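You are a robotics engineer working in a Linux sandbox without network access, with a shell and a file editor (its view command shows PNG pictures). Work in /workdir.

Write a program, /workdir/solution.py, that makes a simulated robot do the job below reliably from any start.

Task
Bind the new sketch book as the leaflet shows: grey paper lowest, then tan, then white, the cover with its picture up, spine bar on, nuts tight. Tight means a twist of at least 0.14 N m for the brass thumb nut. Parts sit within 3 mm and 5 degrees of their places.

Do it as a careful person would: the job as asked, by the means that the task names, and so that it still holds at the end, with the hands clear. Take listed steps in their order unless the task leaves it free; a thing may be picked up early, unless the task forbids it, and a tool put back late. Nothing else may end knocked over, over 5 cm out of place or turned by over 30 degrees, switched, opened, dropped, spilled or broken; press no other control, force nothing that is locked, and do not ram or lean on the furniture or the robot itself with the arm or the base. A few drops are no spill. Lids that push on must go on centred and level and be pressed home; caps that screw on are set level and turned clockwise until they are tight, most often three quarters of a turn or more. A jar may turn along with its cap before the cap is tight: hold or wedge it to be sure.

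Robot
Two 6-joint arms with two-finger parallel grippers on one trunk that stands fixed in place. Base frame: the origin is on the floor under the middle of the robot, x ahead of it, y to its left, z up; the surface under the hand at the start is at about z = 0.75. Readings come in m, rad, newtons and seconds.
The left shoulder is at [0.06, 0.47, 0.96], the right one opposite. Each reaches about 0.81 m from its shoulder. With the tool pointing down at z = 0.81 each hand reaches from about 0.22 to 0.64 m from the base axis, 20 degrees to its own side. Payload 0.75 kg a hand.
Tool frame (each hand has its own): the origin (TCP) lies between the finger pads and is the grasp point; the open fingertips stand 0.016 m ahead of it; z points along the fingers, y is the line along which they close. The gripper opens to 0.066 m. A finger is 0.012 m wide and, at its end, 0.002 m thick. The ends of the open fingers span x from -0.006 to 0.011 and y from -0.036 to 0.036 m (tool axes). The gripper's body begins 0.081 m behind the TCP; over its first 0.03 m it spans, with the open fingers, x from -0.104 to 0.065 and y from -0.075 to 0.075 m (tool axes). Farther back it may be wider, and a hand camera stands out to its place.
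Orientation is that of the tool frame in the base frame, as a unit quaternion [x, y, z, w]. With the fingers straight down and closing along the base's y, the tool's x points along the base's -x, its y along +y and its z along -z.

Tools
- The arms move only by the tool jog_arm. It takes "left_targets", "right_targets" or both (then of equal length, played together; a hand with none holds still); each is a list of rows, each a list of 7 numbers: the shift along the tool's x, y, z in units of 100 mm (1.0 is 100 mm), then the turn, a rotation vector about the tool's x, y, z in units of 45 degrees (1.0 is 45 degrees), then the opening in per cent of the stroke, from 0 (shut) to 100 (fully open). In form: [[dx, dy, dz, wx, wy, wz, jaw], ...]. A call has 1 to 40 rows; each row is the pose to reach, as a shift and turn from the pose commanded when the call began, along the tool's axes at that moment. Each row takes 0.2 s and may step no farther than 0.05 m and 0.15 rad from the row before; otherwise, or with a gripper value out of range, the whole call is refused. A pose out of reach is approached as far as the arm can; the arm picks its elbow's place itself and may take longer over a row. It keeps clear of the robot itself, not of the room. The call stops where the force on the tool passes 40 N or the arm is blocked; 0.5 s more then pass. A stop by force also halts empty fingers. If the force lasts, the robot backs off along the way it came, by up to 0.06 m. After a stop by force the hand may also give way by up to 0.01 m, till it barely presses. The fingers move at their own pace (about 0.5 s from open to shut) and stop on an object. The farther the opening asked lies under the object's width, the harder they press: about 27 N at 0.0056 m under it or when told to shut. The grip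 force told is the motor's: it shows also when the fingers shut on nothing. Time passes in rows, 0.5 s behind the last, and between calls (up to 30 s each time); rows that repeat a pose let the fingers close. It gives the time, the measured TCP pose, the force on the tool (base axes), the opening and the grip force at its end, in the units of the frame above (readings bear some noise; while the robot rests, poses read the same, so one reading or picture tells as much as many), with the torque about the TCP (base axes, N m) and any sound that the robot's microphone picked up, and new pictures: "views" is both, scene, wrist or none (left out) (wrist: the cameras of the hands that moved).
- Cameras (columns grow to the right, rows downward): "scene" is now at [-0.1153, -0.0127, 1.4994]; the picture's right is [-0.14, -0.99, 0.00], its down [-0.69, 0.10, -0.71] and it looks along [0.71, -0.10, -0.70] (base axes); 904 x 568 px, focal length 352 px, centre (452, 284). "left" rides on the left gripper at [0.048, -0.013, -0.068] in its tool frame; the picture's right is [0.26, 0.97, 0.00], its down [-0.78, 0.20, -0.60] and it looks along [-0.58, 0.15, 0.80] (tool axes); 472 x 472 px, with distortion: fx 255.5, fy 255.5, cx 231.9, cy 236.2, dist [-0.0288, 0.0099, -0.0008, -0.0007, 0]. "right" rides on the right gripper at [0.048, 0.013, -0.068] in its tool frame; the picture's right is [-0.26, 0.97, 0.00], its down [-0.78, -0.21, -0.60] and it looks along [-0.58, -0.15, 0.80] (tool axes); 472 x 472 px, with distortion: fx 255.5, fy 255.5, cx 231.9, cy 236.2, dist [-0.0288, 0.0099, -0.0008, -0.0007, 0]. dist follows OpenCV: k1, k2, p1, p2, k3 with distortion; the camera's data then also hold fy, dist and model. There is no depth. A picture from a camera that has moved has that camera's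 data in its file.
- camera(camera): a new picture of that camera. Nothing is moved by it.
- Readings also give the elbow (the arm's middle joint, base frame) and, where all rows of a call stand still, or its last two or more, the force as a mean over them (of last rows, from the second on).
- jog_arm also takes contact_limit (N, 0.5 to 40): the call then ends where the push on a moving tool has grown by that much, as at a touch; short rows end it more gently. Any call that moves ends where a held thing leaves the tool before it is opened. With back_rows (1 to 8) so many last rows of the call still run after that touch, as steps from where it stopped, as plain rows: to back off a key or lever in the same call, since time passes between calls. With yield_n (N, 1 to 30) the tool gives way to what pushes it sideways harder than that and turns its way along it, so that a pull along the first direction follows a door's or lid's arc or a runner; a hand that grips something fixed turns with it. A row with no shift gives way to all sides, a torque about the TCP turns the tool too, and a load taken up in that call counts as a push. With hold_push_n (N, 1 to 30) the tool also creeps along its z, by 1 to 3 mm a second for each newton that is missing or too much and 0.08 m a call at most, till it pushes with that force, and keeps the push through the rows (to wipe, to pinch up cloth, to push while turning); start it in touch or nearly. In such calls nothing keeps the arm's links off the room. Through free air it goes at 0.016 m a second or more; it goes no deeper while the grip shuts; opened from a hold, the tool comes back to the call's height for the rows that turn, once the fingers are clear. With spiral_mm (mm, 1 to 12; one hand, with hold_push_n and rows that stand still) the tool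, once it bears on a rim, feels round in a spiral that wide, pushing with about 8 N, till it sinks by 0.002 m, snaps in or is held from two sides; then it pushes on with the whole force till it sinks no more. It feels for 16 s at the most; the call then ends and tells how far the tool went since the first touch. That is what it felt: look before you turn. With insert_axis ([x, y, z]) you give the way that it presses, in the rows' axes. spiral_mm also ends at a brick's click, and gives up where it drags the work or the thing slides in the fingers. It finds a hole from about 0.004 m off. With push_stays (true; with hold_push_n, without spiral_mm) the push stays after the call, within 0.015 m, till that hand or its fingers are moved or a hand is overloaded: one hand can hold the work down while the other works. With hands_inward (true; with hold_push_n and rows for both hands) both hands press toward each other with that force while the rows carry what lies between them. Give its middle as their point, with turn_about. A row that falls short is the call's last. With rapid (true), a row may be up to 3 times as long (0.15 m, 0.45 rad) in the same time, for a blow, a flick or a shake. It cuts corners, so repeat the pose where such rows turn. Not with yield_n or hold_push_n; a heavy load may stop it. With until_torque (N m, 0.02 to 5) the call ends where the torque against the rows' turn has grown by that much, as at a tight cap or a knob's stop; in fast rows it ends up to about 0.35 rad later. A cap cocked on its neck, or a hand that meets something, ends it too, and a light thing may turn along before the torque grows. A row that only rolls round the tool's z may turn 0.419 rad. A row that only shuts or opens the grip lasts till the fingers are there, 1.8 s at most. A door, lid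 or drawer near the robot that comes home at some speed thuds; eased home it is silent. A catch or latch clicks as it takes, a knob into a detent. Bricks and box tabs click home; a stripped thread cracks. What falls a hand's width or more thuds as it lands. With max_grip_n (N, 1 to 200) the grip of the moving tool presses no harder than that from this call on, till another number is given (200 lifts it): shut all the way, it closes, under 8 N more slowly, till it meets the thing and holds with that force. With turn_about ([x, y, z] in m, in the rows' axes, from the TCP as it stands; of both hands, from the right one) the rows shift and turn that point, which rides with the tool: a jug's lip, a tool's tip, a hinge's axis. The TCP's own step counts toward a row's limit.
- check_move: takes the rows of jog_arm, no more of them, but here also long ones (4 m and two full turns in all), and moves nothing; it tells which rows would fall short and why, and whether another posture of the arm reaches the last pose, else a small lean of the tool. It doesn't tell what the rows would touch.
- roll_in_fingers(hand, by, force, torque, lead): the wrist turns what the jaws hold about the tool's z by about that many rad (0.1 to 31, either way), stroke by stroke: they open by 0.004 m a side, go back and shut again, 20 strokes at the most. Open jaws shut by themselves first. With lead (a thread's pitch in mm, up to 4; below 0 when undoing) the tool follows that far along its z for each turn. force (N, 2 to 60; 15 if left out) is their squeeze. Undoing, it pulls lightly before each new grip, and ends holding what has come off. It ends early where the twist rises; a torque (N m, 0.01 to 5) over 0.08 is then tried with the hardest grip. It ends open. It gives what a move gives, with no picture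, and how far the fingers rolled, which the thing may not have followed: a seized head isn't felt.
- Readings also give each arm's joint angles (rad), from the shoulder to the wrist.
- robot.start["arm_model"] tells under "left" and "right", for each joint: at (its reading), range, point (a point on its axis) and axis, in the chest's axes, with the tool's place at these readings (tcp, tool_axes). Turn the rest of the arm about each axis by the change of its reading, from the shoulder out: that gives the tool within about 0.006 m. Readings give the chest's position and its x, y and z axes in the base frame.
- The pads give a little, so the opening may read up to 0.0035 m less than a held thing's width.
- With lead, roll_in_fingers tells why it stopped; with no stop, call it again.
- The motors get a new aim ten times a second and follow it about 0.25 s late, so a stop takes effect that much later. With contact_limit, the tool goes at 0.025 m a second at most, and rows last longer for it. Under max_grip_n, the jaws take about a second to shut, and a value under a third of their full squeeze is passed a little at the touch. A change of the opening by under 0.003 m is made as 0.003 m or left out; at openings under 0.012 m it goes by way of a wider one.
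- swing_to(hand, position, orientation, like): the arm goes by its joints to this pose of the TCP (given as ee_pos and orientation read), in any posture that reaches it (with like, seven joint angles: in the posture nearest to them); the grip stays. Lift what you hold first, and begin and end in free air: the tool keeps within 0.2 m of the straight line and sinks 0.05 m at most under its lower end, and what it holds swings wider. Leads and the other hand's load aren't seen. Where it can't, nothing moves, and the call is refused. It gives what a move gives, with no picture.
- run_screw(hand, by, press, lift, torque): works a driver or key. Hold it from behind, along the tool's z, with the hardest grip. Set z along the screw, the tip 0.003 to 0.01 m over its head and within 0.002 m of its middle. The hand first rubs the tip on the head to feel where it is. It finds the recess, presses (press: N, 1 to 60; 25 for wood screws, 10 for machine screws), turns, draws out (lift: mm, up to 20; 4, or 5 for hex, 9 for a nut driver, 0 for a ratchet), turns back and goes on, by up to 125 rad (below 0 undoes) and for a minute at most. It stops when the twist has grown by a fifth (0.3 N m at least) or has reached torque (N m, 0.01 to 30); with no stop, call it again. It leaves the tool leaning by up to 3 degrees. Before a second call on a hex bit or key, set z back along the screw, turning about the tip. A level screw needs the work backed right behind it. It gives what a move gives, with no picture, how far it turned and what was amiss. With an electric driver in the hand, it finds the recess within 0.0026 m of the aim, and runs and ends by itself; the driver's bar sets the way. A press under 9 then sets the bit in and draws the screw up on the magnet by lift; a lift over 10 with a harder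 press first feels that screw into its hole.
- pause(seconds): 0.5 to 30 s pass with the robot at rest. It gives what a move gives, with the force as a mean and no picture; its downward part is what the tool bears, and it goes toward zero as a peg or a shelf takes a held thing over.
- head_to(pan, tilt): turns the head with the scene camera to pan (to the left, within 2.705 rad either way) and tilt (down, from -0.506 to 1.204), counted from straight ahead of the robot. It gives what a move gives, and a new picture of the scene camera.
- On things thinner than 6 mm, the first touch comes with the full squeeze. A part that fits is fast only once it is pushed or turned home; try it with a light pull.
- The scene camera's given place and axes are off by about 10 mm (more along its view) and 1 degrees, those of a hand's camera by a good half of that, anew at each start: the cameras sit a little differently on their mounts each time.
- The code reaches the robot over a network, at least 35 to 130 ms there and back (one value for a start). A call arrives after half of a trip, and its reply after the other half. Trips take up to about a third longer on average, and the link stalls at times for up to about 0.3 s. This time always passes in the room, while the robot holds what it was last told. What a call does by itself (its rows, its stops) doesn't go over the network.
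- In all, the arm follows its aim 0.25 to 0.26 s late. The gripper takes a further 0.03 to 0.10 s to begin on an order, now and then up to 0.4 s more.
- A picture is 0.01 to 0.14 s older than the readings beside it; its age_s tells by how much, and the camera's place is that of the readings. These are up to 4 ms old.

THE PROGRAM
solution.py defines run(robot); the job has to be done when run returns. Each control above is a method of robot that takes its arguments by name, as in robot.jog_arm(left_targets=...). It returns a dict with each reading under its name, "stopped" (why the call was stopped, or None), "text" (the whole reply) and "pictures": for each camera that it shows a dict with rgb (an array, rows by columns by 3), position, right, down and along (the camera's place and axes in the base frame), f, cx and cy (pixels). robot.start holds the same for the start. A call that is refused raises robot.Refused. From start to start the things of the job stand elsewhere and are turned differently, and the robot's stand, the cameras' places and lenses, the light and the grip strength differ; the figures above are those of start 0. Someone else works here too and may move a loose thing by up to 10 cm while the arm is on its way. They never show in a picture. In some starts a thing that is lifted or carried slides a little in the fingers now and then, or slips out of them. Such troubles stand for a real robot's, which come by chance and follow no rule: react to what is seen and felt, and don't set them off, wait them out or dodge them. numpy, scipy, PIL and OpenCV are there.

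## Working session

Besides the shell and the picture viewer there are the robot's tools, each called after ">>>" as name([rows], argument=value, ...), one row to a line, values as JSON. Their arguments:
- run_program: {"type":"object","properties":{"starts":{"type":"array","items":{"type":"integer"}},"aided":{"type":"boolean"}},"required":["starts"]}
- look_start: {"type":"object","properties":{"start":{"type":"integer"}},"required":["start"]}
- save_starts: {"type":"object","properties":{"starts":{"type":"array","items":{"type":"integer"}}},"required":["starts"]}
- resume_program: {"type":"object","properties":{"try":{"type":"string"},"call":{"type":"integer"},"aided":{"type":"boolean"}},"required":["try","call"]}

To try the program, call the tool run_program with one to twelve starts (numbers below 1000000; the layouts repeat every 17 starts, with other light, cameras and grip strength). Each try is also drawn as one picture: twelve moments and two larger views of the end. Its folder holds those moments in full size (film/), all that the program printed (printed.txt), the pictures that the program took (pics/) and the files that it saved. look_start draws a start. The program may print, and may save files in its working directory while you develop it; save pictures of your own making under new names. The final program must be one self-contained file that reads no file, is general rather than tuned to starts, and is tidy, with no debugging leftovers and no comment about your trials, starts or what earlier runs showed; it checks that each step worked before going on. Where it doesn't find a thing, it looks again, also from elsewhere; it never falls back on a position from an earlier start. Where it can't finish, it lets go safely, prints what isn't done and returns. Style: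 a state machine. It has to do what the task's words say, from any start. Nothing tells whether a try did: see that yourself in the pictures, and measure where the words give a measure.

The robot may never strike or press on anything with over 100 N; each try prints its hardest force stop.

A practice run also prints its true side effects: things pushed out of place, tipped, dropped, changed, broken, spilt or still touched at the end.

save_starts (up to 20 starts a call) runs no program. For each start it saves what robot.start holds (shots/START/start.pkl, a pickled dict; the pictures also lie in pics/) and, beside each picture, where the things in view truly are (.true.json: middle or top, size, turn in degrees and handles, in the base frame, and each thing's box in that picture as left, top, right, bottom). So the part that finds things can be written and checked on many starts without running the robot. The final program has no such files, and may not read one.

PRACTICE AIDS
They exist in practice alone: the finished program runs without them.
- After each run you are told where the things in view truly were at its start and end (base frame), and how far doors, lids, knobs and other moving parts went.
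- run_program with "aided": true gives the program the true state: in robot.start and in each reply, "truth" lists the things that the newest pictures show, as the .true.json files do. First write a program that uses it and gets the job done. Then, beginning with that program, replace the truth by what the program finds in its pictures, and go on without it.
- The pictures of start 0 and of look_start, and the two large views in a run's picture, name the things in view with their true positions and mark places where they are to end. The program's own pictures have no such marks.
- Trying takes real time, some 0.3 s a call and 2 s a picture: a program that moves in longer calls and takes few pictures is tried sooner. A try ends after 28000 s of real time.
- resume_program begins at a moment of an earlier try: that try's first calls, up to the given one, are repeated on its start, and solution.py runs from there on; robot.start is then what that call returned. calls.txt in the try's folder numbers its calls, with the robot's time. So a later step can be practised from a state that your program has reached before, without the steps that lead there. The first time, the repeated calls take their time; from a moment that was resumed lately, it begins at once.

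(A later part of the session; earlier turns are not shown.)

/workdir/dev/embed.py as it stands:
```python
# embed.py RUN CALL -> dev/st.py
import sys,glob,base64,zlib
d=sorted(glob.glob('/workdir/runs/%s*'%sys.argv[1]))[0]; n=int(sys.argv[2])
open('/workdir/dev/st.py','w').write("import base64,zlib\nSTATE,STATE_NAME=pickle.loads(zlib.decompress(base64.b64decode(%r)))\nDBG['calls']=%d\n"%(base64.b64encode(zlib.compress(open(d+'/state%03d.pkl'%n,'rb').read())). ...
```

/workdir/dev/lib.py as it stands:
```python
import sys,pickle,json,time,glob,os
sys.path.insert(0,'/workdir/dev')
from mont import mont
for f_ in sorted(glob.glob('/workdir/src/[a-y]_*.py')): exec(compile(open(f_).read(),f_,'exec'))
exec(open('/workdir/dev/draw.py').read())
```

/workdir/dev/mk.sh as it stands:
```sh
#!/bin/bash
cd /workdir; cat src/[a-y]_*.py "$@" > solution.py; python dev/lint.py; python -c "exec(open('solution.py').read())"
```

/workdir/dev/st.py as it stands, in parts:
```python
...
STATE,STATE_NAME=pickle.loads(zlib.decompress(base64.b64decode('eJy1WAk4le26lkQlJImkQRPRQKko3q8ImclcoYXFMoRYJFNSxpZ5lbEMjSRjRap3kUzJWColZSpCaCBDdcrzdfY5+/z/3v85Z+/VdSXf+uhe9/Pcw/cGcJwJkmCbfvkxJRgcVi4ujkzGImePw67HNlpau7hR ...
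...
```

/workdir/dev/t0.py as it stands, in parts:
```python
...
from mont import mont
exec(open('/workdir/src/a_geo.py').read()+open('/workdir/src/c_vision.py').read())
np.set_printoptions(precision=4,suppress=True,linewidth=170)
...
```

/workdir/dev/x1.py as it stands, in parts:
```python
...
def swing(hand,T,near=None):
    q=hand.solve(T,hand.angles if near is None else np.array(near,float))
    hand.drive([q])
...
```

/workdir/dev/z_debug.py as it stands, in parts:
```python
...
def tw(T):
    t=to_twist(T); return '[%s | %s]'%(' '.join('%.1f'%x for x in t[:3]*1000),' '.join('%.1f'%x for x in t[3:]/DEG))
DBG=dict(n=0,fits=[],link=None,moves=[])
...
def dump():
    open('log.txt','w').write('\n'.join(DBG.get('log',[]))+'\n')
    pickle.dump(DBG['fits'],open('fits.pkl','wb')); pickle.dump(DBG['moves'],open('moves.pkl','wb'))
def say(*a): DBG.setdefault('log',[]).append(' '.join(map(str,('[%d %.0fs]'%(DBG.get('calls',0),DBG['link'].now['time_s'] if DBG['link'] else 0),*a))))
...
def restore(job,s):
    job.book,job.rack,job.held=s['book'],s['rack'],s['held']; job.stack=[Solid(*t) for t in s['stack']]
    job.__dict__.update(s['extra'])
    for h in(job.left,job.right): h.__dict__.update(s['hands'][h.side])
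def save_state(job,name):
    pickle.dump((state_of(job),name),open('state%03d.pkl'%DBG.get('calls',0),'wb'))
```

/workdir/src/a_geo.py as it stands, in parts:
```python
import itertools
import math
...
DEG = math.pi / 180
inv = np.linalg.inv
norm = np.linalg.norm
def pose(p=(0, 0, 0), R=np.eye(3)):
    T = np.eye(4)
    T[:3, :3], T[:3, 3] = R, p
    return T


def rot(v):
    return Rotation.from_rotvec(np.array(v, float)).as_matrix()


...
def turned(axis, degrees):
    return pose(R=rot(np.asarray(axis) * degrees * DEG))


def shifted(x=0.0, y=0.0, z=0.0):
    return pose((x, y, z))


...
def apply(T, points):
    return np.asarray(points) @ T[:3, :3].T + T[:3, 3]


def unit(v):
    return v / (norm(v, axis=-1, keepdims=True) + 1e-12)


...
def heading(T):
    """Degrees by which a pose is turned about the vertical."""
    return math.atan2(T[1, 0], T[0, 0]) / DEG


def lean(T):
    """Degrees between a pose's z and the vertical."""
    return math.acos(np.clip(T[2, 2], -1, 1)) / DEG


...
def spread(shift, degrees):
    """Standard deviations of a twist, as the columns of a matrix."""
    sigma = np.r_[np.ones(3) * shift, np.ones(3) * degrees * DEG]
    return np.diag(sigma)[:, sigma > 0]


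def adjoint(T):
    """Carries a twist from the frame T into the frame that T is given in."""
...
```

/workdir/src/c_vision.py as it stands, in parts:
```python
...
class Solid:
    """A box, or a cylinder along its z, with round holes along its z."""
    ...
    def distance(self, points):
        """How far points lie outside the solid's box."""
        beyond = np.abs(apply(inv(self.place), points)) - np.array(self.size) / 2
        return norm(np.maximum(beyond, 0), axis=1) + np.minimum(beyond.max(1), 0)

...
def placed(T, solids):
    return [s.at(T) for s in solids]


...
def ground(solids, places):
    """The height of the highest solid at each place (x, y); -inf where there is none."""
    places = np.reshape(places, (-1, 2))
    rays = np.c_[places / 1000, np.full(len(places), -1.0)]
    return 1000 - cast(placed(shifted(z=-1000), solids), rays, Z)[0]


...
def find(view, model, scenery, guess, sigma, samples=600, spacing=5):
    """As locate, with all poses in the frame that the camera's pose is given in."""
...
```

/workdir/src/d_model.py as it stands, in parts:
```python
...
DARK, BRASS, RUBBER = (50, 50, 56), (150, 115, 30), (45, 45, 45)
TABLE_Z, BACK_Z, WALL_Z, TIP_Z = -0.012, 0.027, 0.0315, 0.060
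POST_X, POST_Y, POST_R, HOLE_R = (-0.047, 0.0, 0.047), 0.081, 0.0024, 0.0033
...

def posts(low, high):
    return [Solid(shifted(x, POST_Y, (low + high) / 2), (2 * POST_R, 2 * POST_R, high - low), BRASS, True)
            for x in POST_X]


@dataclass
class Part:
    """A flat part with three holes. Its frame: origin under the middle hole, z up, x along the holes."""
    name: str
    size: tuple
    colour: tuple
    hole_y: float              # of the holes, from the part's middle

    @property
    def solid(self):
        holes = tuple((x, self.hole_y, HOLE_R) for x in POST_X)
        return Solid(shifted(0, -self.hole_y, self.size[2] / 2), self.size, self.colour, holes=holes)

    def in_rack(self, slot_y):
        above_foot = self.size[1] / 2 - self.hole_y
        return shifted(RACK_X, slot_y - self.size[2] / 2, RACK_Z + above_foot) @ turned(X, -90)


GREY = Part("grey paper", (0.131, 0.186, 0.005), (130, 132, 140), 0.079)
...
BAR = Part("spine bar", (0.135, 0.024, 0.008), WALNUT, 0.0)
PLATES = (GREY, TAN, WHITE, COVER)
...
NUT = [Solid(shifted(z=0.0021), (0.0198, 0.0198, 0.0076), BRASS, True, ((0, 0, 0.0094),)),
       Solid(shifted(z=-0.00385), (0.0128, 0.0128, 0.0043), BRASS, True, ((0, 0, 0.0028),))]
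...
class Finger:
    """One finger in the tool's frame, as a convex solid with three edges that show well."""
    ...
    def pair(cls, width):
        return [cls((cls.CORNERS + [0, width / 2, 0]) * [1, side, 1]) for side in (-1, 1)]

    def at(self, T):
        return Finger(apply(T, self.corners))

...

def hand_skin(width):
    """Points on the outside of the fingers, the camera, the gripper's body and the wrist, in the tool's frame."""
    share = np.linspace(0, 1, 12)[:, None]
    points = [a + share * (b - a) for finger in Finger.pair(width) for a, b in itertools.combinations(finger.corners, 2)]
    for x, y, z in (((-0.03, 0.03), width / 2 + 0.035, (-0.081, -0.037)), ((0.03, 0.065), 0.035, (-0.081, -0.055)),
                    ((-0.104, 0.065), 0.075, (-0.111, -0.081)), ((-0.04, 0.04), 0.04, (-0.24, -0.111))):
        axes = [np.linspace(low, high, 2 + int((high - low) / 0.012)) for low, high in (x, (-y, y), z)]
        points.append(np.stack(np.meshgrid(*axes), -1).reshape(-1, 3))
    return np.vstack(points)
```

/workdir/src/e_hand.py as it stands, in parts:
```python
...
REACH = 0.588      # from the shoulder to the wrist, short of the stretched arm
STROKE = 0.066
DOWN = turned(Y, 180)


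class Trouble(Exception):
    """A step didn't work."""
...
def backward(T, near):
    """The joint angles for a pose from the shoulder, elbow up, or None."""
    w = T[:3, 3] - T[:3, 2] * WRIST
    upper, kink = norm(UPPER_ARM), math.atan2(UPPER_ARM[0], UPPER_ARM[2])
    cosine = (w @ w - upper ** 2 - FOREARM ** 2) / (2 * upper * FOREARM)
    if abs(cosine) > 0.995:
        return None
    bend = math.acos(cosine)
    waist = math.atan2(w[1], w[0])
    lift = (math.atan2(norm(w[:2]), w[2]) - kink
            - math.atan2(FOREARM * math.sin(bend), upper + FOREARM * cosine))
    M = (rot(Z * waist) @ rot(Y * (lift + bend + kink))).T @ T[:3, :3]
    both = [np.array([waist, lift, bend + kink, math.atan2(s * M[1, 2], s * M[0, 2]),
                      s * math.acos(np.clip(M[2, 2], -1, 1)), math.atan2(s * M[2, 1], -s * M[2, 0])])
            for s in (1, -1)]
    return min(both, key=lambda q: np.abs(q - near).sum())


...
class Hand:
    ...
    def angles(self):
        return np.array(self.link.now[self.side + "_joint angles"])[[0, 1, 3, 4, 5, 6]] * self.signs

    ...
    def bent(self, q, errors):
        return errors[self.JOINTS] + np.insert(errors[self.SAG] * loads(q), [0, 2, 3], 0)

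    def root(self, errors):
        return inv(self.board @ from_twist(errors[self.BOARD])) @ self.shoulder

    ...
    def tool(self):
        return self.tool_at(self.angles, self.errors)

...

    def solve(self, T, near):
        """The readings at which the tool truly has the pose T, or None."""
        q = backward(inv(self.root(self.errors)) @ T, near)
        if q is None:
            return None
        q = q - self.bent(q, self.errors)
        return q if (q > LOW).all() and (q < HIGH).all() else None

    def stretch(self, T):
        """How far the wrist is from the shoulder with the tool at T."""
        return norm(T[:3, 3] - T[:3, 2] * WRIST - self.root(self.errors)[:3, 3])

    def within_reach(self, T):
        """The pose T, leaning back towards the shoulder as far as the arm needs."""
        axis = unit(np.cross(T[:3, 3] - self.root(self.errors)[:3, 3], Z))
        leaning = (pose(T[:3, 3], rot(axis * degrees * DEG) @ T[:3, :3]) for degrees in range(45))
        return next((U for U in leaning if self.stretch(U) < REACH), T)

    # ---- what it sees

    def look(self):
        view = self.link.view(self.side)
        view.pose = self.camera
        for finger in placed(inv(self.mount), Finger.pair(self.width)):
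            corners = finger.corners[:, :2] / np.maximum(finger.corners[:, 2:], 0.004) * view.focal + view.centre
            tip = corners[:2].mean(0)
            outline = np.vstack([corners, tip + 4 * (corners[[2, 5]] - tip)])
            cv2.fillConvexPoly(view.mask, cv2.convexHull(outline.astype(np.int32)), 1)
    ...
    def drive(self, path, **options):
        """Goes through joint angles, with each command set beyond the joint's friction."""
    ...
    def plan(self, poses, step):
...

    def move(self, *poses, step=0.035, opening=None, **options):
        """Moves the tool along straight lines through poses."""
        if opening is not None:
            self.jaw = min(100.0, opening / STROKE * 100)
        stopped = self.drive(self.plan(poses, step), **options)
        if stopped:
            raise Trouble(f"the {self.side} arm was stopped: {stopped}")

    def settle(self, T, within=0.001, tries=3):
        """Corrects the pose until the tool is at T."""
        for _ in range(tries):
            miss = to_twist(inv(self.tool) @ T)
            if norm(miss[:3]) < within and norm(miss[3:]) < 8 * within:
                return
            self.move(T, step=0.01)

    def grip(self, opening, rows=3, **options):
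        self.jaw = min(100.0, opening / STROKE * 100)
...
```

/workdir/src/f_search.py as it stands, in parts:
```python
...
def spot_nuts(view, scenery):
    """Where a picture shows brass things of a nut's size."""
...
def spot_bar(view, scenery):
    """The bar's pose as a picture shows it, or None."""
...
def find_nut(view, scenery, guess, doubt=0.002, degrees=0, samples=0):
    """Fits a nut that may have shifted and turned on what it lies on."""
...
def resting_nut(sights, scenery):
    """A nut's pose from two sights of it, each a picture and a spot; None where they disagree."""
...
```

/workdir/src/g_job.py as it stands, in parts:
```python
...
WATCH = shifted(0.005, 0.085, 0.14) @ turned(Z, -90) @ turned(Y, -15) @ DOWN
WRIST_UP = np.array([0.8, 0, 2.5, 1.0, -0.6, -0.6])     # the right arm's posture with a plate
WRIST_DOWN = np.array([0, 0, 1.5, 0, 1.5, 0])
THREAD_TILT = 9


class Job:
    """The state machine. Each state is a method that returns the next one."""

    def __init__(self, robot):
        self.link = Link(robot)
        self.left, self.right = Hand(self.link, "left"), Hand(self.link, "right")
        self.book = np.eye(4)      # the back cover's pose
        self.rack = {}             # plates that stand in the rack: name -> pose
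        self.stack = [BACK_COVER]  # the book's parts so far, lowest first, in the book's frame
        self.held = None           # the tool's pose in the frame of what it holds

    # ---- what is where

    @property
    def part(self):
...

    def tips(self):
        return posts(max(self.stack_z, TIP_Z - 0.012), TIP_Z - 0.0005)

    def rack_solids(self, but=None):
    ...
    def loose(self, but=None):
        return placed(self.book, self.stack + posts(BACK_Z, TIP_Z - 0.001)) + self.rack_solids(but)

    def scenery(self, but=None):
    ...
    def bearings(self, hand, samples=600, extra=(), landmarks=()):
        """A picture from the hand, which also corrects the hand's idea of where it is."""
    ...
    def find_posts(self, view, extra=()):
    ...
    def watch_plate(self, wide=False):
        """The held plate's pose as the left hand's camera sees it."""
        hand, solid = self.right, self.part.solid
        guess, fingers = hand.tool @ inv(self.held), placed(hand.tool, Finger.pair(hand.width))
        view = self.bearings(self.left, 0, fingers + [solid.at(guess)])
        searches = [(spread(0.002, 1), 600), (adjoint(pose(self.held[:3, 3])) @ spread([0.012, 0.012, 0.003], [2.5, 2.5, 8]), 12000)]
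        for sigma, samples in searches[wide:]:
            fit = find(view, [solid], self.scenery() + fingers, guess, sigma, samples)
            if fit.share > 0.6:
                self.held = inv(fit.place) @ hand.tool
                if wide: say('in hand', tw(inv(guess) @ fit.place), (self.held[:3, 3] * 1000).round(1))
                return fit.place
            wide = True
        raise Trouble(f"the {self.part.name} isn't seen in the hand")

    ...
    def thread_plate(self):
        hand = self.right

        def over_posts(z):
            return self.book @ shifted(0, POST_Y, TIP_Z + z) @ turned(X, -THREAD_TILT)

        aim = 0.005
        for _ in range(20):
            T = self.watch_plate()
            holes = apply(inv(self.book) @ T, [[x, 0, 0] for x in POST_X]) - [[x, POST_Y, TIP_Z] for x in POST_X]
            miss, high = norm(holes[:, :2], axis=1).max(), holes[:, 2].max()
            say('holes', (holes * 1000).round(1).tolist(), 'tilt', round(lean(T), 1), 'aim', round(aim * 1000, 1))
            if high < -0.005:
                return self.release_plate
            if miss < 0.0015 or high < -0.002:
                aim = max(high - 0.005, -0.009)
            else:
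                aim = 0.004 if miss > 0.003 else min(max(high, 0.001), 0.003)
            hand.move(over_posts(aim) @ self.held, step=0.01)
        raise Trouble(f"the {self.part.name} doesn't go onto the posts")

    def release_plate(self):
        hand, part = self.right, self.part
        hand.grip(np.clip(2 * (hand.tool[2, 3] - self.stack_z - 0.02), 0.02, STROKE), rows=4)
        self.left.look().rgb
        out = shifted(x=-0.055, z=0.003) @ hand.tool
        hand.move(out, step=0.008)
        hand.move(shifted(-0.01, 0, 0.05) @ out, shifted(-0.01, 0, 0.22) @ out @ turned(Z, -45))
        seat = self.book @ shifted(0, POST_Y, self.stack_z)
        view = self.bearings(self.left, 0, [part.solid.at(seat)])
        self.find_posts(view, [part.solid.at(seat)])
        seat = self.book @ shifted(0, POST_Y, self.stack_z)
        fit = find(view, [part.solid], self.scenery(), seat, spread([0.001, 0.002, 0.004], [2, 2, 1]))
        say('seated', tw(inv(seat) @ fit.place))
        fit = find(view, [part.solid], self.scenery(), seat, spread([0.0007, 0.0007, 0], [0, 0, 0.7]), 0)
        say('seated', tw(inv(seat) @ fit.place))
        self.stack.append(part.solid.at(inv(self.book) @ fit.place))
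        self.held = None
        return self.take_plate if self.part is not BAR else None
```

```bash
cd /workdir; python - <<'E'
def sub(f,a,b,n=1):
    s=open(f).read(); assert a in s,(f,a); open(f,'w').write(s.replace(a,b,n))
f='src/e_hand.py'
sub(f,"np.abs(q - near).sum())","np.abs(q - near)[:5].sum())")
sub(f,'''    def solve(self, T, near):
        """The readings at which the tool truly has the pose T, or None."""''','''    def solve(self, T, near=WRIST_DOWN, roll=None):
        """The readings at which the tool truly has the pose T (but for its roll, if given), or None."""''')
sub(f,'''        q = q - self.bent(q, self.errors)
''','''        q = q - self.bent(q, self.errors)
        q[5] = (q[5] + math.pi) % (2 * math.pi) - math.pi if roll is None else roll
''')
sub(f,'''DOWN = turned(Y, 180)
''','''DOWN = turned(Y, 180)
WRIST_DOWN = np.array([0, 0, 1.5, 0, 1.5, 0])            # the posture for work from above
WRIST_UP = np.array([0.8, 0, 2.5, 1.0, -0.6, -0.6])      # the right arm's posture with a plate
''')
sub(f,'''    # ---- what it sees
''','''    def outwards(self, place):
        """The heading from the shoulder to a place, in degrees."""
        x, y = place[:2] - self.root(self.errors)[:2, 3]
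        return math.atan2(y, x) / DEG

    def fits(self, T, obstacles, width, room=0.0015):
        """Whether the arm reaches T from above and the hand has room there."""
        if self.stretch(T) > REACH or self.solve(T) is None:
            return False
        points = apply(T, hand_skin(width))
        return all(solid.distance(points).min() > room for solid in obstacles)

    # ---- what it sees
''')
sub(f,'''    def move(self, *poses''','''    def swing(self, T):
        """Moves the tool straight to T, while the last joint takes the way that its range leaves."""
        here, path, end = self.tool, [self.angles], self.solve(T)
        if end is None:
            raise Trouble(f"the {self.side} hand can't reach {np.round(T[:3, 3], 3)}")
        bend = unit(np.cross(here[:3, 2], T[:3, 2])) * math.acos(np.clip(here[:3, 2] @ T[:3, 2], -1, 1))
        way = T[:3, 3] - here[:3, 3]
        n = math.ceil(max(norm(way) / 0.035, (norm(bend) + abs(end[5] - path[0][5])) / 0.12, 1))
        for s in np.arange(1, n + 1) / n:
            U = pose(here[:3, 3] + s * way, rot(s * bend) @ here[:3, :3])
            q = self.solve(U, WRIST_DOWN, (1 - s) * path[0][5] + s * end[5])
            path += [] if q is None else [q]
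        self.go(path[1:])

    def go(self, path, **options):
        stopped = self.drive(path, **options)
        if stopped:
            raise Trouble(f"the {self.side} arm was stopped: {stopped}")

    def move(self, *poses''')
sub(f,'''        stopped = self.drive(self.plan(poses, step), **options)
        if stopped:
            raise Trouble(f"the {self.side} arm was stopped: {stopped}")
''','''        self.go(self.plan(poses, step), **options)
''')
sub('src/d_model.py','def hand_skin','@functools.cache\ndef hand_skin')
sub('src/a_geo.py','import itertools','import functools\nimport itertools')
f='src/g_job.py'
sub(f,'''WRIST_UP = np.array([0.8, 0, 2.5, 1.0, -0.6, -0.6])     # the right arm's posture with a plate
WRIST_DOWN = np.array([0, 0, 1.5, 0, 1.5, 0])
THREAD_TILT = 9
''','''THREAD_TILT = 9
TRAVEL_Z = 0.11
LOOKOUTS = ((-0.13, 0.20, 0.22, 0), (0, 0.22, 0.22, 0), (-0.02, 0.11, 0.15, -40), (-0.08, 0.36, 0.22, 0),
            (-0.12, 0.06, 0.22, -60), (0.08, 0.32, 0.20, -20), (0.06, 0.10, 0.17, -70), (-0.05, 0.30, 0.25, 90))
NUT_OPENING, BAR_OPENING = 0.034, 0.042
''')
sub(f,'''        self.held = None           # the tool's pose in the frame of what it holds
''','''        self.held = None           # the tool's pose in the frame of what it holds
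        self.nut = None            # the pose of the nut that is being worked with
        self.spots = []            # where loose nuts were last seen
        self.free_posts = list(POST_X)
''')
sub(f,'''    def tips(self):
        return posts(max(self.stack_z, TIP_Z - 0.012), TIP_Z - 0.0005)
''','''    @property
    def carrier(self):
        return self.right if len(self.stack) <= len(PLATES) else self.left

    def tips(self):
        return posts(max(self.stack_z, TIP_Z - 0.012), TIP_Z - 0.0005, self.free_posts)

    def tight_nuts(self):
        return [solid.at(shifted(x, POST_Y, self.stack_z + 0.006)) for x in POST_X if x not in self.free_posts for solid in NUT]
''')
sub(f,"self.stack + posts(BACK_Z, TIP_Z - 0.001))","self.stack + posts(BACK_Z, TIP_Z - 0.001) + self.tight_nuts())")
sub('src/d_model.py','def posts(low, high):','def posts(low, high, places=POST_X):')
sub('src/d_model.py','            for x in POST_X]\n\n\n@data','            for x in places]\n\n\n@data')
sub(f,'''        hand, solid = self.right, self.part.solid
        guess, fingers = hand.tool @ inv(self.held), placed(hand.tool, Finger.pair(hand.width))
        view = self.bearings(self.left, 0, fingers + [solid.at(guess)])
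        searches = [(spread(0.002, 1), 600), (adjoint(pose(self.held[:3, 3])) @ spread([0.012, 0.012, 0.003], [2.5, 2.5, 8]), 12000)]
''','''        hand, solid = self.carrier, self.part.solid
        view = self.bearings(self.left, 600 * (hand is self.left),
                             placed(hand.tool, Finger.pair(hand.width) + [solid.at(inv(self.held))]))
        guess, fingers = hand.tool @ inv(self.held), placed(hand.tool, Finger.pair(hand.width))
        searches = [(spread(0.002, 1), 600), (adjoint(self.held) @ spread([0.012, 0.003, 0.012], [2.5, 8, 2.5]), 12000)]
''')
sub(f,'''        hand = self.right

        def over_posts(z):
            return self.book @ shifted(0, POST_Y, TIP_Z + z) @ turned(X, -THREAD_TILT)
''','''        hand = self.carrier

        def over_posts(z):
            return self.book @ shifted(0, POST_Y, TIP_Z + z) @ turned(X, 0 if self.part is BAR else -THREAD_TILT)
''')
sub(f,'''            if high < -0.005:
                return self.release_plate
''','''            if high < -0.005:
                return self.release_bar if self.part is BAR else self.release_plate
''')
sub(f,"return self.take_plate if self.part is not BAR else None","return self.take_bar if self.part is BAR else self.take_plate")
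s=open(f).read().rstrip('\n')+'''

    # ---- the left hand's work from above

    def travel(self, T):
        """Takes the left hand to T by way of a height at which it clears the book."""
        hand = self.left
        if hand.tool[2, 3] < TRAVEL_Z - 0.01:
            hand.move(shifted(z=TRAVEL_Z - hand.tool[2, 3]) @ hand.tool, step=0.025)
        hand.swing(shifted(z=max(0, TRAVEL_Z - T[2, 3])) @ T)
        if T[2, 3] < TRAVEL_Z:
            hand.move(T, step=0.025)

    def lookouts(self):
        """Pictures of the board from one place after another."""
        for x, y, z, way in LOOKOUTS:
            self.left.jaw = 100
            self.travel(self.left.within_reach(shifted(x, y, z) @ turned(Z, way) @ DOWN))
            yield self.bearings(self.left, 2000)

    def obstacles(self, but=None):
        others = [p for p in self.spots if but is None or norm(p[:2] - but[:2]) > 0.015]
        return self.scenery() + [Solid(pose(p), (0.022, 0.022, 0.022), BRASS, True) for p in others]

    def choose(self, options, width, what, but=None):
        """The cheapest of (cost, pose) options at which the left hand has room, also on its way down."""
        obstacles = self.obstacles(but)
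        for room in (0.006, 0.003, 0.0015):
            pass
        for _, T in sorted(options, key=lambda option: option[0]):
            if all(self.left.fits(U, obstacles, width) for U in (T, T @ shifted(z=-0.035), shifted(z=0.035) @ T)):
                return T
        raise Trouble(f"the hand has no room to {what}")

    def take_bar(self):
        hand = self.left
        self.right.move(shifted(-0.12, -0.30, 0.28) @ DOWN)
        bar = None
        for view in self.lookouts():
            self.spots, bar = spot_nuts(view, self.scenery()), spot_bar(view, self.scenery())
            if bar is not None:
                break
        else:
            raise Trouble("the spine bar isn't found")
        options = []
        for end, pitch in itertools.product((0, 180), range(-35, 30, 5)):
            hold = turned(Z, end) @ turned(Y, pitch) @ DOWN @ shifted(-0.004, 0, -0.014)
            over_posts = self.book @ shifted(0, POST_Y, TIP_Z + 0.02) @ turned(Z, -end) @ hold
            if hand.stretch(over_posts) < REACH:
                T = self.off_ground(bar @ hold, BAR_OPENING)
                options.append((abs(pitch + 10) + abs(heading(bar @ turned(Z, end))), T))
        grasp = self.choose(options, BAR_OPENING, "take the spine bar")
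        hand.jaw = BAR_OPENING / STROKE * 100
        self.travel(grasp @ shifted(z=-0.035))
        fit = find(self.bearings(hand, 1500, [BAR.solid.at(bar)]), [BAR.solid], self.scenery(), bar, spread([0.002, 0.002, 0.001], 1))
        say('bar', tw(bar), tw(fit.place), fit.share)
        grasp = fit.place @ inv(bar) @ grasp
        bar = fit.place
        hand.move(grasp, step=0.015)
        hand.settle(grasp, 0.0015)
        hand.grip(0)
        say('width', hand.width)
        if abs(hand.width - BAR.size[1]) > 0.005:
            raise Trouble("the spine bar isn't between the fingers")
        if (inv(bar) @ hand.tool)[0, 0] > 0:
            bar = bar @ turned(Z, 180)
        self.held = inv(bar) @ hand.tool
        return self.carry_bar

    def off_ground(self, T, width, gap=0.002):
        """The pose T, raised as far as the fingertips need to stay off what is under them."""
        tips = apply(T, np.vstack([finger.corners[:2] for w in (width, 0.02) for finger in Finger.pair(w)]))
        return shifted(z=max(0, (ground(self.scenery(), tips[:, :2]) + gap - tips[:, 2]).max())) @ T

    def carry_bar(self):
        self.travel(self.book @ shifted(0, POST_Y, TIP_Z + 0.015) @ self.held)
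        self.watch_plate(wide=True)
        return self.thread_plate

    def release_bar(self):
        hand = self.left
        seat = self.book @ shifted(0, POST_Y, self.stack_z)
        hand.move(shifted(z=0.004) @ seat @ self.held, step=0.005)
        hand.grip(BAR_OPENING)
        hand.move(hand.tool @ shifted(z=-0.05), step=0.02)
        view = self.bearings(hand, 600, [BAR.solid.at(seat)])
        self.find_posts(view, [BAR.solid.at(seat)])
        seat = self.book @ shifted(0, POST_Y, self.stack_z)
        fit = find(view, [BAR.solid], self.scenery(), seat, spread([0.001, 0.002, 0.004], [2, 2, 1]))
        say('seated', tw(inv(seat) @ fit.place), fit.share)
        fit = find(view, [BAR.solid], self.scenery(), seat, spread([0.0007, 0.0007, 0], [0, 0, 0.7]), 0)
        self.stack.append(BAR.solid.at(inv(self.book) @ fit.place))
        self.held = None
        return self.find_nuts

    def find_nuts(self):
        self.spots = []
        for view in self.lookouts():
            self.spots += [p for p in spot_nuts(view, self.scenery()) if all(norm(p - q) > 0.02 for q in self.spots)]
            if len(self.spots) >= len(self.free_posts):
                break
        say('spots', np.round(self.spots, 3).tolist())
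        if not self.spots:
            raise Trouble("no loose nut is found")
        return self.study_nut

    def study_nut(self):
        hand, sights = self.left, []
        self.spots.sort(key=lambda p: hand.stretch(pose(p) @ DOWN))
        hand.jaw = 100
        for side in (-1, 1):
            spot = self.spots[0]
            way = hand.outwards(spot)
            options = [(abs(turn - 55 * side) + 1000 * height + 0.5 * abs(pitch),
                        pose(spot) @ turned(Z, way + turn) @ turned(Y, pitch) @ DOWN @ shifted(0.035, 0, -height))
                       for turn in range(-120, 121, 15) for height in (0.05, 0.07, 0.09) for pitch in (0, -10, -20, -30)]
            self.travel(self.choose(options, STROKE, "look at a nut", spot))
            view = self.bearings(hand, 1500)
            near = [p for p in spot_nuts(view, self.scenery()) if norm(p[:2] - spot[:2]) < 0.025]
            if not near:
                return self.find_nuts
            self.spots[0] = near[0]
            sights.append((view, near[0]))
        self.nut = resting_nut(sights, self.scenery())
        return self.study_nut if self.nut is None else self.take_nut

    def nut_grasps(self, wanted):
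        """Grasps of the nut, cheapest where it needs the least turning to be screwed on at the wanted pitch."""
        tilt, head = lean(self.nut), apply(self.nut, [0, 0, 0.002])
        outwards, top = self.left.outwards(head), math.atan2(self.nut[1, 2], self.nut[0, 2]) / DEG
        ways = [(top, tilt), (top + 180, -tilt)] if 10 < tilt < 170 else [(outwards + turn, tilt) for turn in range(-165, 166, 15)]
        for (way, tilt), pitch in itertools.product(ways, range(-40, 39, 2)):
            cost = 0.03 * abs((way - outwards + 180) % 360 - 180)
            if abs(tilt) < 10:
                cost, depth = cost + 2 * abs(pitch - wanted), shifted(0, 0, -0.011)
            else:
                cost += 2 * max(0, abs(pitch - tilt) - 39) + 0.1 * max(abs(pitch), abs(pitch - tilt)) + 3 * (pitch < -20)
                depth = shifted(-0.004, 0, -0.012)
            yield cost, pose(head) @ turned(Z, way) @ turned(Y, pitch) @ DOWN @ depth

    def take_nut(self):
        hand = self.left
        options = ((cost, self.off_ground(T, NUT_OPENING)) for cost, T in self.nut_grasps(self.wanted))
        grasp = self.choose(options, NUT_OPENING, "take a nut", self.nut[:3, 3])
        hand.jaw = NUT_OPENING / STROKE * 100
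        self.travel(grasp @ shifted(z=-0.03))
        hold = inv(self.nut) @ grasp
        for back in (0.008, 0):
            fit = find_nut(self.bearings(hand, 1000), self.scenery(), self.nut, samples=300)
            say('nut', tw(inv(self.nut) @ fit.place), round(fit.share, 2), 'hand', tw(inv(hold) @ inv(fit.place) @ hand.tool))
            if fit.share < 0.45:
                return self.find_nuts
            self.nut = fit.place
            hand.move(self.nut @ hold @ shifted(z=-back), step=0.012)
        hand.settle(self.nut @ hold, 0.001)
        hand.grip(0)
        fit = find_nut(self.bearings(hand, 600), self.scenery(), self.nut, samples=300)
        self.held = inv(fit.place) @ hand.tool
        say('width', hand.width, 'in hand', tw(inv(hold) @ self.held), (inv(self.held)[:3, 3] * 1000).round(1), round(fit.share, 2))
        del self.spots[0]
        return None

    wanted = 0


'''
s=s.replace('''        for room in (0.006, 0.003, 0.0015):
            pass
''','')
open(f,'w').write(s)
E
python dev/embed.py 013_start2 121
cat > dev/e7.py <<'E'
def run(robot):
    job=Job(robot); DBG['link']=job.link; restore(job,STATE); state=job.take_bar
    try:
        while state:
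            say('==',state.__name__); save_state(job,state.__name__); state=state()
        save_state(job,'end')
    except Trouble as t: print('TROUBLE',t); say('TROUBLE',t)
    finally: dump()
E
dev/mk.sh dev/z_debug.py dev/st.py dev/e7.py; tail -3 runs/013_start2/calls.txt
```

```text
119 152.9 s jog_arm
120 155.3 s jog_arm
121 155.4 s camera
```

>>> resume_program(try="013_start2", call=121)

```text
start 2: the program ran to its end; ended at 155 s after 0 calls; force stops 0; side effects: none; picture: runs/017_start2/film.png
truly, at the start (base frame, m): back cover with posts middle [0.525, 0.005, 0.804], turned -90.0 degrees; grey paper block middle [0.515, -0.245, 0.86], turned 165.0 degrees; tan paper block middle [0.515, -0.335, 0.86], turned 140.0 degrees; white paper block middle [0.515, -0.2, 0.86], turned 149.0 degrees; front cover with daisies middle [0.515, -0.288, 0.863], turned 90.0 degrees; spine bar middle [0.515, 0.18, 0.776], turned -90.0 degrees; brass thumb nut middle [0.56, 0.352, 0.756], turned 87.0 degrees; brass thumb nut middle [0.664, 0.227, 0.769], turned 48.0 degrees; brass thumb nut middle [0.408, 0.152, 0.769], turned 110.0 degrees; binding drawing board middle [0.615, -0.03, 0.773], turned -90.0 degrees; daisy card set middle [0.64, -0.707, 0.759], turned -93.0 degrees
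truly, at the end (base frame, m): back cover with posts middle [0.525, 0.005, 0.804], turned -90.0 degrees; grey paper block middle [0.524, 0.007, 0.792], turned -91.0 degrees; tan paper block middle [0.523, 0.007, 0.797], turned -91.0 degrees; white paper block middle [0.523, 0.007, 0.802], turned -91.0 degrees; front cover with daisies middle [0.523, 0.005, 0.806], turned -91.0 degrees; spine bar middle [0.515, 0.18, 0.776], turned -90.0 degrees; brass thumb nut middle [0.56, 0.352, 0.756], turned 87.0 degrees; brass thumb nut middle [0.664, 0.227, 0.769], turned 48.0 degrees; brass thumb nut middle [0.408, 0.152, 0.769], turned 110.0 degrees; binding drawing board middle [0.615, -0.03, 0.773], turned -90.0 degrees; leaflet middle [0.772, -0.03, 0.895], turned -90.0 degrees
TROUBLE the right hand can't reach [-0.119 -0.231  0.286]
```

```bash
cd /workdir; python - <<'E'
def sub(f,a,b,n=1):
    s=open(f).read(); assert a in s,(f,a); open(f,'w').write(s.replace(a,b,n))
sub('src/g_job.py',"self.right.move(shifted(-0.12, -0.30, 0.28) @ DOWN)","self.right.go([np.r_[0.2, self.right.angles[1:]]])")
E
dev/mk.sh dev/z_debug.py dev/st.py dev/e7.py
```

```text
(no output)
```

>>> resume_program(try="013_start2", call=121)

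```text
start 2: the program ran to its end; ended at 214 s after 47 calls; force stops 0; side effects: sb nut2 is still touched; picture: runs/018_start2/film.png
truly, at the start (base frame, m): back cover with posts middle [0.525, 0.005, 0.804], turned -90.0 degrees; grey paper block middle [0.515, -0.245, 0.86], turned 165.0 degrees; tan paper block middle [0.515, -0.335, 0.86], turned 140.0 degrees; white paper block middle [0.515, -0.2, 0.86], turned 149.0 degrees; front cover with daisies middle [0.515, -0.288, 0.863], turned 90.0 degrees; spine bar middle [0.515, 0.18, 0.776], turned -90.0 degrees; brass thumb nut middle [0.56, 0.352, 0.756], turned 87.0 degrees; brass thumb nut middle [0.664, 0.227, 0.769], turned 48.0 degrees; brass thumb nut middle [0.408, 0.152, 0.769], turned 110.0 degrees; binding drawing board middle [0.615, -0.03, 0.773], turned -90.0 degrees; daisy card set middle [0.64, -0.707, 0.759], turned -93.0 degrees
truly, at the end (base frame, m): back cover with posts middle [0.525, 0.005, 0.804], turned -90.0 degrees; grey paper block middle [0.524, 0.007, 0.792], turned -91.0 degrees; tan paper block middle [0.523, 0.007, 0.797], turned -91.0 degrees; white paper block middle [0.523, 0.007, 0.802], turned -91.0 degrees; front cover with daisies middle [0.523, 0.005, 0.806], turned -91.0 degrees; spine bar middle [0.525, 0.086, 0.811], turned -90.0 degrees; brass thumb nut middle [0.56, 0.352, 0.756], turned 87.0 degrees; brass thumb nut middle [0.408, 0.152, 0.769], turned 110.0 degrees; binding drawing board middle [0.615, -0.03, 0.773], turned -90.0 degrees; daisy card set middle [0.64, -0.707, 0.759], turned -93.0 degrees; red paint tin middle [0.74, -0.707, 0.76], turned -87.0 degrees; leaflet middle [0.772, -0.03, 0.895], turned -90.0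 degrees
```

```bash
cd /workdir; cat runs/018_start2/log.txt | cut -c1-170; ls runs/018_start2; python dev/show.py 018_start2 5 0.8 v1-18 2>&1 | tail -1
```

```text
[121 155s] == take_bar
    fit 0 v1 l 11 solids share 0.94 n 284 cost 0.7 moved [0.8 1.2 0.8 | 0.0 -0.1 -0.0]
    fit 1 v1 l 1 solids share 0.94 n 65 cost 0.7 moved [-6.6 0.8 0.1 | -0.0 -0.3 -0.1]
    fit 2 v2 l 11 solids share 0.78 n 90 cost 1.8 moved [-0.5 0.4 -1.9 | -0.0 -0.2 0.1]
    fit 3 v2 l 1 solids share 0.93 n 160 cost 0.3 moved [0.1 0.3 0.4 | 0.1 0.4 0.1]
[127 166s] bar [-9.6 174.8 10.1 | -0.0 -0.3 -0.1] [-9.6 175.1 10.5 | 0.1 0.1 0.0] 0.926846796984696
[130 170s] width 0.0228
[130 170s] == carry_bar
    fit 4 v3 l 11 solids share 0.65 n 49 cost 0.9 moved [1.1 -1.1 1.6 | 0.1 0.2 0.2]
    fit 5 v3 l 1 solids share 0.95 n 165 cost 0.4 moved [-0.2 -1.8 0.0 | -0.7 0.2 -0.0]
[134 174s] in hand [-0.2 -1.8 0.0 | -0.7 0.2 -0.0] [ 2.6  0.2 14.7]
[134 174s] == thread_plate
    fit 6 v4 l 11 solids share 0.72 n 53 cost 0.7 moved [0.1 0.5 -0.4 | -0.1 -0.0 0.0]
    fit 7 v4 l 1 solids share 0.94 n 164 cost 0.1 moved [-0.0 0.1 -0.6 | -0.0 0.0 -0.0]
[135 174s] holes [[-1.0, -1.3, 15.3], [-1.0, -1.7, 15.3], [-1.0, -2.0, 15.3]] tilt 0.8 aim 5.0
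    fit 8 v5 l 11 solids share 0.67 n 48 cost 0.6 moved [0.1 -0.6 0.1 | 0.0 -0.1 0.0]
    fit 9 v5 l 1 solids share 0.97 n 168 cost 0.2 moved [0.2 0.1 0.6 | 0.2 -0.1 0.0]
[137 176s] holes [[0.3, 0.0, 0.6], [0.3, -0.1, 0.4], [0.3, -0.1, 0.3]] tilt 0.3 aim 3.0
    fit 10 v6 l 11 solids share 0.68 n 46 cost 0.4 moved [-0.2 0.1 0.1 | -0.1 -0.1 -0.0]
    fit 11 v6 l 1 solids share 0.98 n 169 cost 0.1 moved [-0.4 0.1 -0.2 | 0.0 0.2 -0.0]
[139 177s] holes [[1.8, -1.4, 0.6], [1.8, -1.5, 0.7], [1.8, -1.7, 0.8]] tilt 0.2 aim -4.4
    fit 12 v7 l 11 solids share 0.67 n 46 cost 0.2 moved [0.1 -0.1 0.1 | -0.0 -0.1 0.0]
    fit 13 v7 l 1 solids share 0.98 n 169 cost 0.0 moved [0.1 -0.1 0.1 | -0.0 -0.0 0.0]
[141 179s] holes [[0.4, -0.2, 0.6], [0.4, -0.4, 0.6], [0.4, -0.6, 0.7]] tilt 0.1 aim 1.0
    fit 14 v8 l 11 solids share 0.73 n 53 cost 2.7 moved [-0.9 -0.1 -0.2 | -0.0 -0.1 0.2]
    fit 15 v8 l 1 solids share 0.93 n 162 cost 0.4 moved [-0.0 0.8 -0.1 | 0.2 -0.4 0.1]
[143 180s] holes [[-0.8, 0.5, -6.8], [-0.8, 0.7, -6.7], [-0.8, 0.8, -6.6]] tilt 0.4 aim -4.3
[143 180s] == release_bar
    fit 16 v9 l 11 solids share 0.81 n 147 cost 3.6 moved [-0.8 -0.9 -0.6 | -0.1 -0.2 -0.0]
    fit 17 v9 l 3 solids share 0.90 n 70 cost 0.4 moved [0.3 0.5 0.0 | -0.0 0.0 0.2]
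[147 184s] posts [-0.3 -0.2 0.0 | 0.0 0.0 -0.3] 0.8974358974358975
    fit 18 v9 l 1 solids share 0.79 n 121 cost 4.3 moved [-1.2 -0.3 4.3 | 0.7 2.5 -0.0]
[147 184s] seated [-1.2 -0.3 4.3 | 0.7 2.5 -0.0] 0.7918213261007718
    fit 19 v9 l 1 solids share 0.82 n 99 cost 0.4 moved [0.1 -0.5 0.0 | -0.0 0.0 0.0]
[147 184s] == find_nuts
    fit 20 v10 l 11 solids share 0.96 n 276 cost 1.7 moved [0.3 1.0 0.8 | -0.0 0.1 -0.2]
[149 186s] spots [[-0.117, 0.147, 0.007], [0.034, 0.346, -0.005], [0.141, 0.222, 0.007]]
[149 186s] == study_nut
    fit 21 v11 l 11 solids share 0.85 n 194 cost 1.4 moved [0.7 0.6 -1.4 | -0.1 0.2 0.2]
    fit 22 v12 l 11 solids share 0.93 n 242 cost 1.1 moved [1.1 0.0 -0.3 | 0.1 0.1 0.2]
    fit 23 v11 l 2 solids share 0.99 n 193 cost 1.2 moved [-0.6 1.7 0.4 | -0.0 -0.0 0.0]
    fit 24 v12 l 2 solids share 0.79 n 151 cost 2.0 moved [-2.3 -0.9 0.5 | 0.0 -0.0 0.0]
    fit 25 v11 l 2 solids share 0.66 n 126 cost 3.5 moved [-1.1 0.7 -1.3 | -10.2 -0.0 12.2]
    fit 26 v12 l 2 solids share 0.29 n 46 cost 0.6 moved [1.1 0.3 1.1 | -0.9 -0.0 1.1]
    fit 27 v11 l 2 solids share 0.63 n 122 cost 1.9 moved [-0.7 1.0 -1.5 | 1.3 0.0 -1.5]
    fit 28 v12 l 2 solids share 0.29 n 47 cost 1.4 moved [1.3 -0.1 1.3 | 4.7 -0.0 -5.5]
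    fit 29 v11 l 2 solids share 0.72 n 141 cost 4.0 moved [-0.6 1.0 0.1 | -11.4 -0.0 13.6]
    fit 30 v12 l 2 solids share 0.23 n 38 cost 0.5 moved [0.5 -0.0 0.7 | -2.7 0.0 3.2]
    fit 31 v11 l 2 solids share 0.72 n 140 cost 0.8 moved [-0.3 0.5 0.5 | 1.2 0.0 -1.5]
    fit 32 v12 l 2 solids share 0.48 n 86 cost 3.0 moved [-1.4 1.5 -1.0 | -8.3 -0.0 9.9]
    fit 33 v11 l 2 solids share 0.74 n 149 cost 8.4 moved [-0.1 0.4 0.5 | 18.2 -0.0 -21.7]
    fit 34 v12 l 2 solids share 0.64 n 123 cost 4.4 moved [-0.4 1.4 -0.4 | -12.6 -0.0 15.0]
    fit 35 v11 l 2 solids share 0.63 n 121 cost 0.3 moved [0.3 -0.4 -0.2 | -1.2 -0.0 1.4]
    fit 36 v12 l 2 solids share 0.63 n 122 cost 0.6 moved [0.2 1.2 -0.2 | 1.1 0.0 -1.3]
    fit 37 v11 l 2 solids share 0.63 n 124 cost 3.6 moved [-0.3 -0.9 -0.2 | 11.8 -0.0 -14.1]
    fit 38 v12 l 2 solids share 0.71 n 142 cost 4.5 moved [0.2 0.5 1.0 | -12.0 -0.0 14.4]
    fit 39 v11 l 2 solids share 0.55 n 96 cost 1.6 moved [-0.9 -1.3 -0.7 | 5.8 0.0 -6.9]
    fit 40 v12 l 2 solids share 0.69 n 133 cost 1.4 moved [0.3 -0.5 1.2 | 0.0 0.0 -0.0]
    fit 41 v11 l 2 solids share 0.34 n 54 cost 0.6 moved [0.5 -0.1 -0.0 | -3.5 -0.0 4.2]
    fit 42 v12 l 2 solids share 0.70 n 135 cost 4.2 moved [0.1 -1.2 0.6 | 12.0 0.0 -14.3]
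    fit 43 v11 l 2 solids share 0.38 n 61 cost 1.4 moved [1.2 -0.9 1.5 | 0.5 0.0 -0.6]
    fit 44 v12 l 2 solids share 0.65 n 124 cost 0.7 moved [-0.3 -1.5 -0.5 | 0.2 0.0 -0.2]
    fit 45 v11 l 2 solids share 0.36 n 59 cost 1.4 moved [0.9 -1.5 1.1 | 2.7 0.0 -3.2]
    fit 46 v12 l 2 solids share 0.61 n 116 cost 4.7 moved [-1.2 -1.6 -0.8 | 11.9 -0.0 -14.2]
    fit 47 v11 l 2 solids share 0.51 n 96 cost 3.4 moved [-1.5 0.3 -1.4 | -9.9 0.0 11.8]
    fit 48 v12 l 2 solids share 0.31 n 51 cost 0.2 moved [-0.1 0.4 0.1 | 2.8 0.0 -3.3]
    fit 49 v11 l 2 solids share 0.33 n 53 cost 1.0 moved [0.1 0.3 1.3 | -7.5 0.0 0.7]
    fit 50 v12 l 2 solids share 0.38 n 65 cost 3.2 moved [-0.5 -0.5 -2.6 | -11.3 -0.0 1.0]
    fit 51 v11 l 2 solids share 0.46 n 78 cost 0.3 moved [-0.2 0.6 -0.8 | 1.1 -0.0 -0.1]
    fit 52 v12 l 2 solids share 0.49 n 86 cost 2.6 moved [-0.4 0.4 -3.2 | 0.5 0.0 -0.0]
    fit 53 v11 l 2 solids share 0.39 n 72 cost 0.6 moved [-0.5 0.7 -0.6 | 0.6 0.0 -0.1]
    fit 54 v12 l 2 solids share 0.25 n 43 cost 1.2 moved [-0.1 0.3 -0.8 | 10.1 0.0 -0.9]
    fit 55 v11 l 2 solids share 0.54 n 106 cost 1.3 moved [-0.1 0.9 -1.8 | 4.7 0.0 -0.4]
    fit 56 v12 l 2 solids share 0.17 n 27 cost 1.1 moved [-0.1 1.0 0.0 | 9.0 0.0 -0.8]
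    fit 57 v11 l 2 solids share 0.53 n 96 cost 0.5 moved [-0.1 0.4 -1.4 | 0.6 0.0 -0.1]
    fit 58 v12 l 2 solids share 0.26 n 46 cost 0.6 moved [-0.0 1.1 0.1 | 5.3 -0.0 -0.5]
    fit 59 v11 l 2 solids share 0.54 n 96 cost 5.1 moved [-0.5 0.6 -0.7 | 21.1 0.0 -1.8]
    fit 60 v12 l 2 solids share 0.46 n 79 cost 1.4 moved [-0.6 0.9 -0.9 | -6.6 -0.0 0.6]
    fit 61 v11 l 2 solids share 0.32 n 30 cost 0.6 moved [-0.2 -0.7 -0.9 | -5.3 0.0 0.5]
    fit 62 v12 l 2 solids share 0.49 n 92 cost 0.5 moved [-0.3 0.2 -0.7 | -5.3 -0.0 0.5]
    fit 63 v11 l 2 solids share 0.27 n 43 cost 0.4 moved [-0.2 -0.9 -0.8 | -0.6 -0.0 0.1]
    fit 64 v12 l 2 solids share 0.52 n 101 cost 0.3 moved [-0.3 -0.3 -0.7 | 1.3 -0.0 -0.1]
    fit 65 v11 l 2 solids share 0.39 n 67 cost 0.8 moved [-0.2 -0.8 -1.6 | 1.3 0.0 -0.1]
    fit 66 v12 l 2 solids share 0.49 n 90 cost 1.1 moved [-0.6 -0.8 -0.8 | 3.3 0.0 -0.3]
    fit 67 v11 l 2 solids share 0.37 n 65 cost 0.5 moved [-0.0 -0.7 -1.2 | 1.9 0.0 -0.2]
    fit 68 v12 l 2 solids share 0.35 n 58 cost 1.1 moved [0.1 -1.1 1.4 | 5.8 -0.0 -0.5]
    fit 69 v11 l 2 solids share 0.31 n 54 cost 0.4 moved [-0.2 -1.0 -0.4 | 1.7 -0.0 -0.1]
    fit 70 v12 l 2 solids share 0.21 n 37 cost 0.4 moved [-0.1 -1.2 -0.2 | 2.3 -0.0 -0.2]
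    fit 71 v11 l 2 solids share 0.22 n 35 cost 1.3 moved [-0.2 -0.5 -1.2 | 9.4 -0.0 -0.8]
    fit 72 v12 l 2 solids share 0.19 n 31 cost 1.0 moved [-0.2 -0.8 -0.7 | -7.9 -0.0 0.7]
    fit 73 v11 l 2 solids share 0.71 n 155 cost 9.8 moved [0.8 0.1 -2.2 | 0.0 -0.0 0.0]
    fit 74 v12 l 2 solids share 0.49 n 107 cost 5.3 moved [0.2 0.3 -1.6 | 0.0 0.0 -0.0]
[156 199s] rest {0: np.float64(0.92), 40: np.float64(0.67), 85: np.float64(0.49), 180: np.float64(0.48)} [-117.3  146.8    6.4] [0. 0. 1.] tri [-116.3  146.7    8. ]
[156 199s] == take_nut
    fit 75 v13 l 11 solids share 0.86 n 150 cost 0.2 moved [0.1 -0.6 0.0 | 0.1 -0.0 -0.0]
    fit 76 v13 l 2 solids share 0.82 n 159 cost 0.2 moved [0.1 0.4 0.3 | 0.0 0.0 0.0]
[160 207s] nut [0.1 0.4 0.3 | -0.0 0.0 0.0] 0.82 hand [-1.0 1.0 -32.6 | -0.0 -0.2 0.2]
    fit 77 v14 l 11 solids share 0.83 n 147 cost 1.2 moved [-0.1 0.5 -0.1 | -0.2 -0.0 -0.0]
    fit 78 v14 l 2 solids share 0.73 n 143 cost 0.3 moved [-0.4 0.2 0.4 | -0.0 -0.0 0.0]
[162 209s] nut [-0.4 0.2 0.4 | 0.0 -0.0 -0.0] 0.73 hand [0.2 0.6 -7.1 | -0.0 0.4 0.3]
    fit 79 v15 l 11 solids share 0.85 n 77 cost 1.9 moved [-0.1 -0.9 0.3 | 0.1 -0.0 0.0]
    fit 80 v15 l 2 solids share 0.73 n 80 cost 0.1 moved [-0.0 -0.5 0.2 | 0.0 0.0 -0.0]
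[168 214s] width 0.019 in hand [-0.2 0.1 0.7 | -0.0 0.1 0.1] [ 0.2 -0.1 12.3] 0.73
calls.txt
film
film.png
fits.pkl
log.txt
moves.pkl
pics
printed.txt
solution.py
state121.pkl
state130.pkl
state134.pkl
state143.pkl
state147.pkl
state149.pkl
state156.pkl
state168.pkl
v001.pkl
v002.pkl
v003.pkl
v004.pkl
v005.pkl
v006.pkl
v007.pkl
v008.pkl
v009.pkl
v010.pkl
v011.pkl
v012.pkl
v013.pkl
v014.pkl
v015.pkl
FileNotFoundError: [Errno 2] No such file or directory: '/workdir/runs/018_start2/v016.pkl'
```

```bash
cd /workdir; python dev/show.py 018_start2 4 1.0 2 3 8 9 10 14 18 21 22 75 79 80
```

```text
(no output)
```

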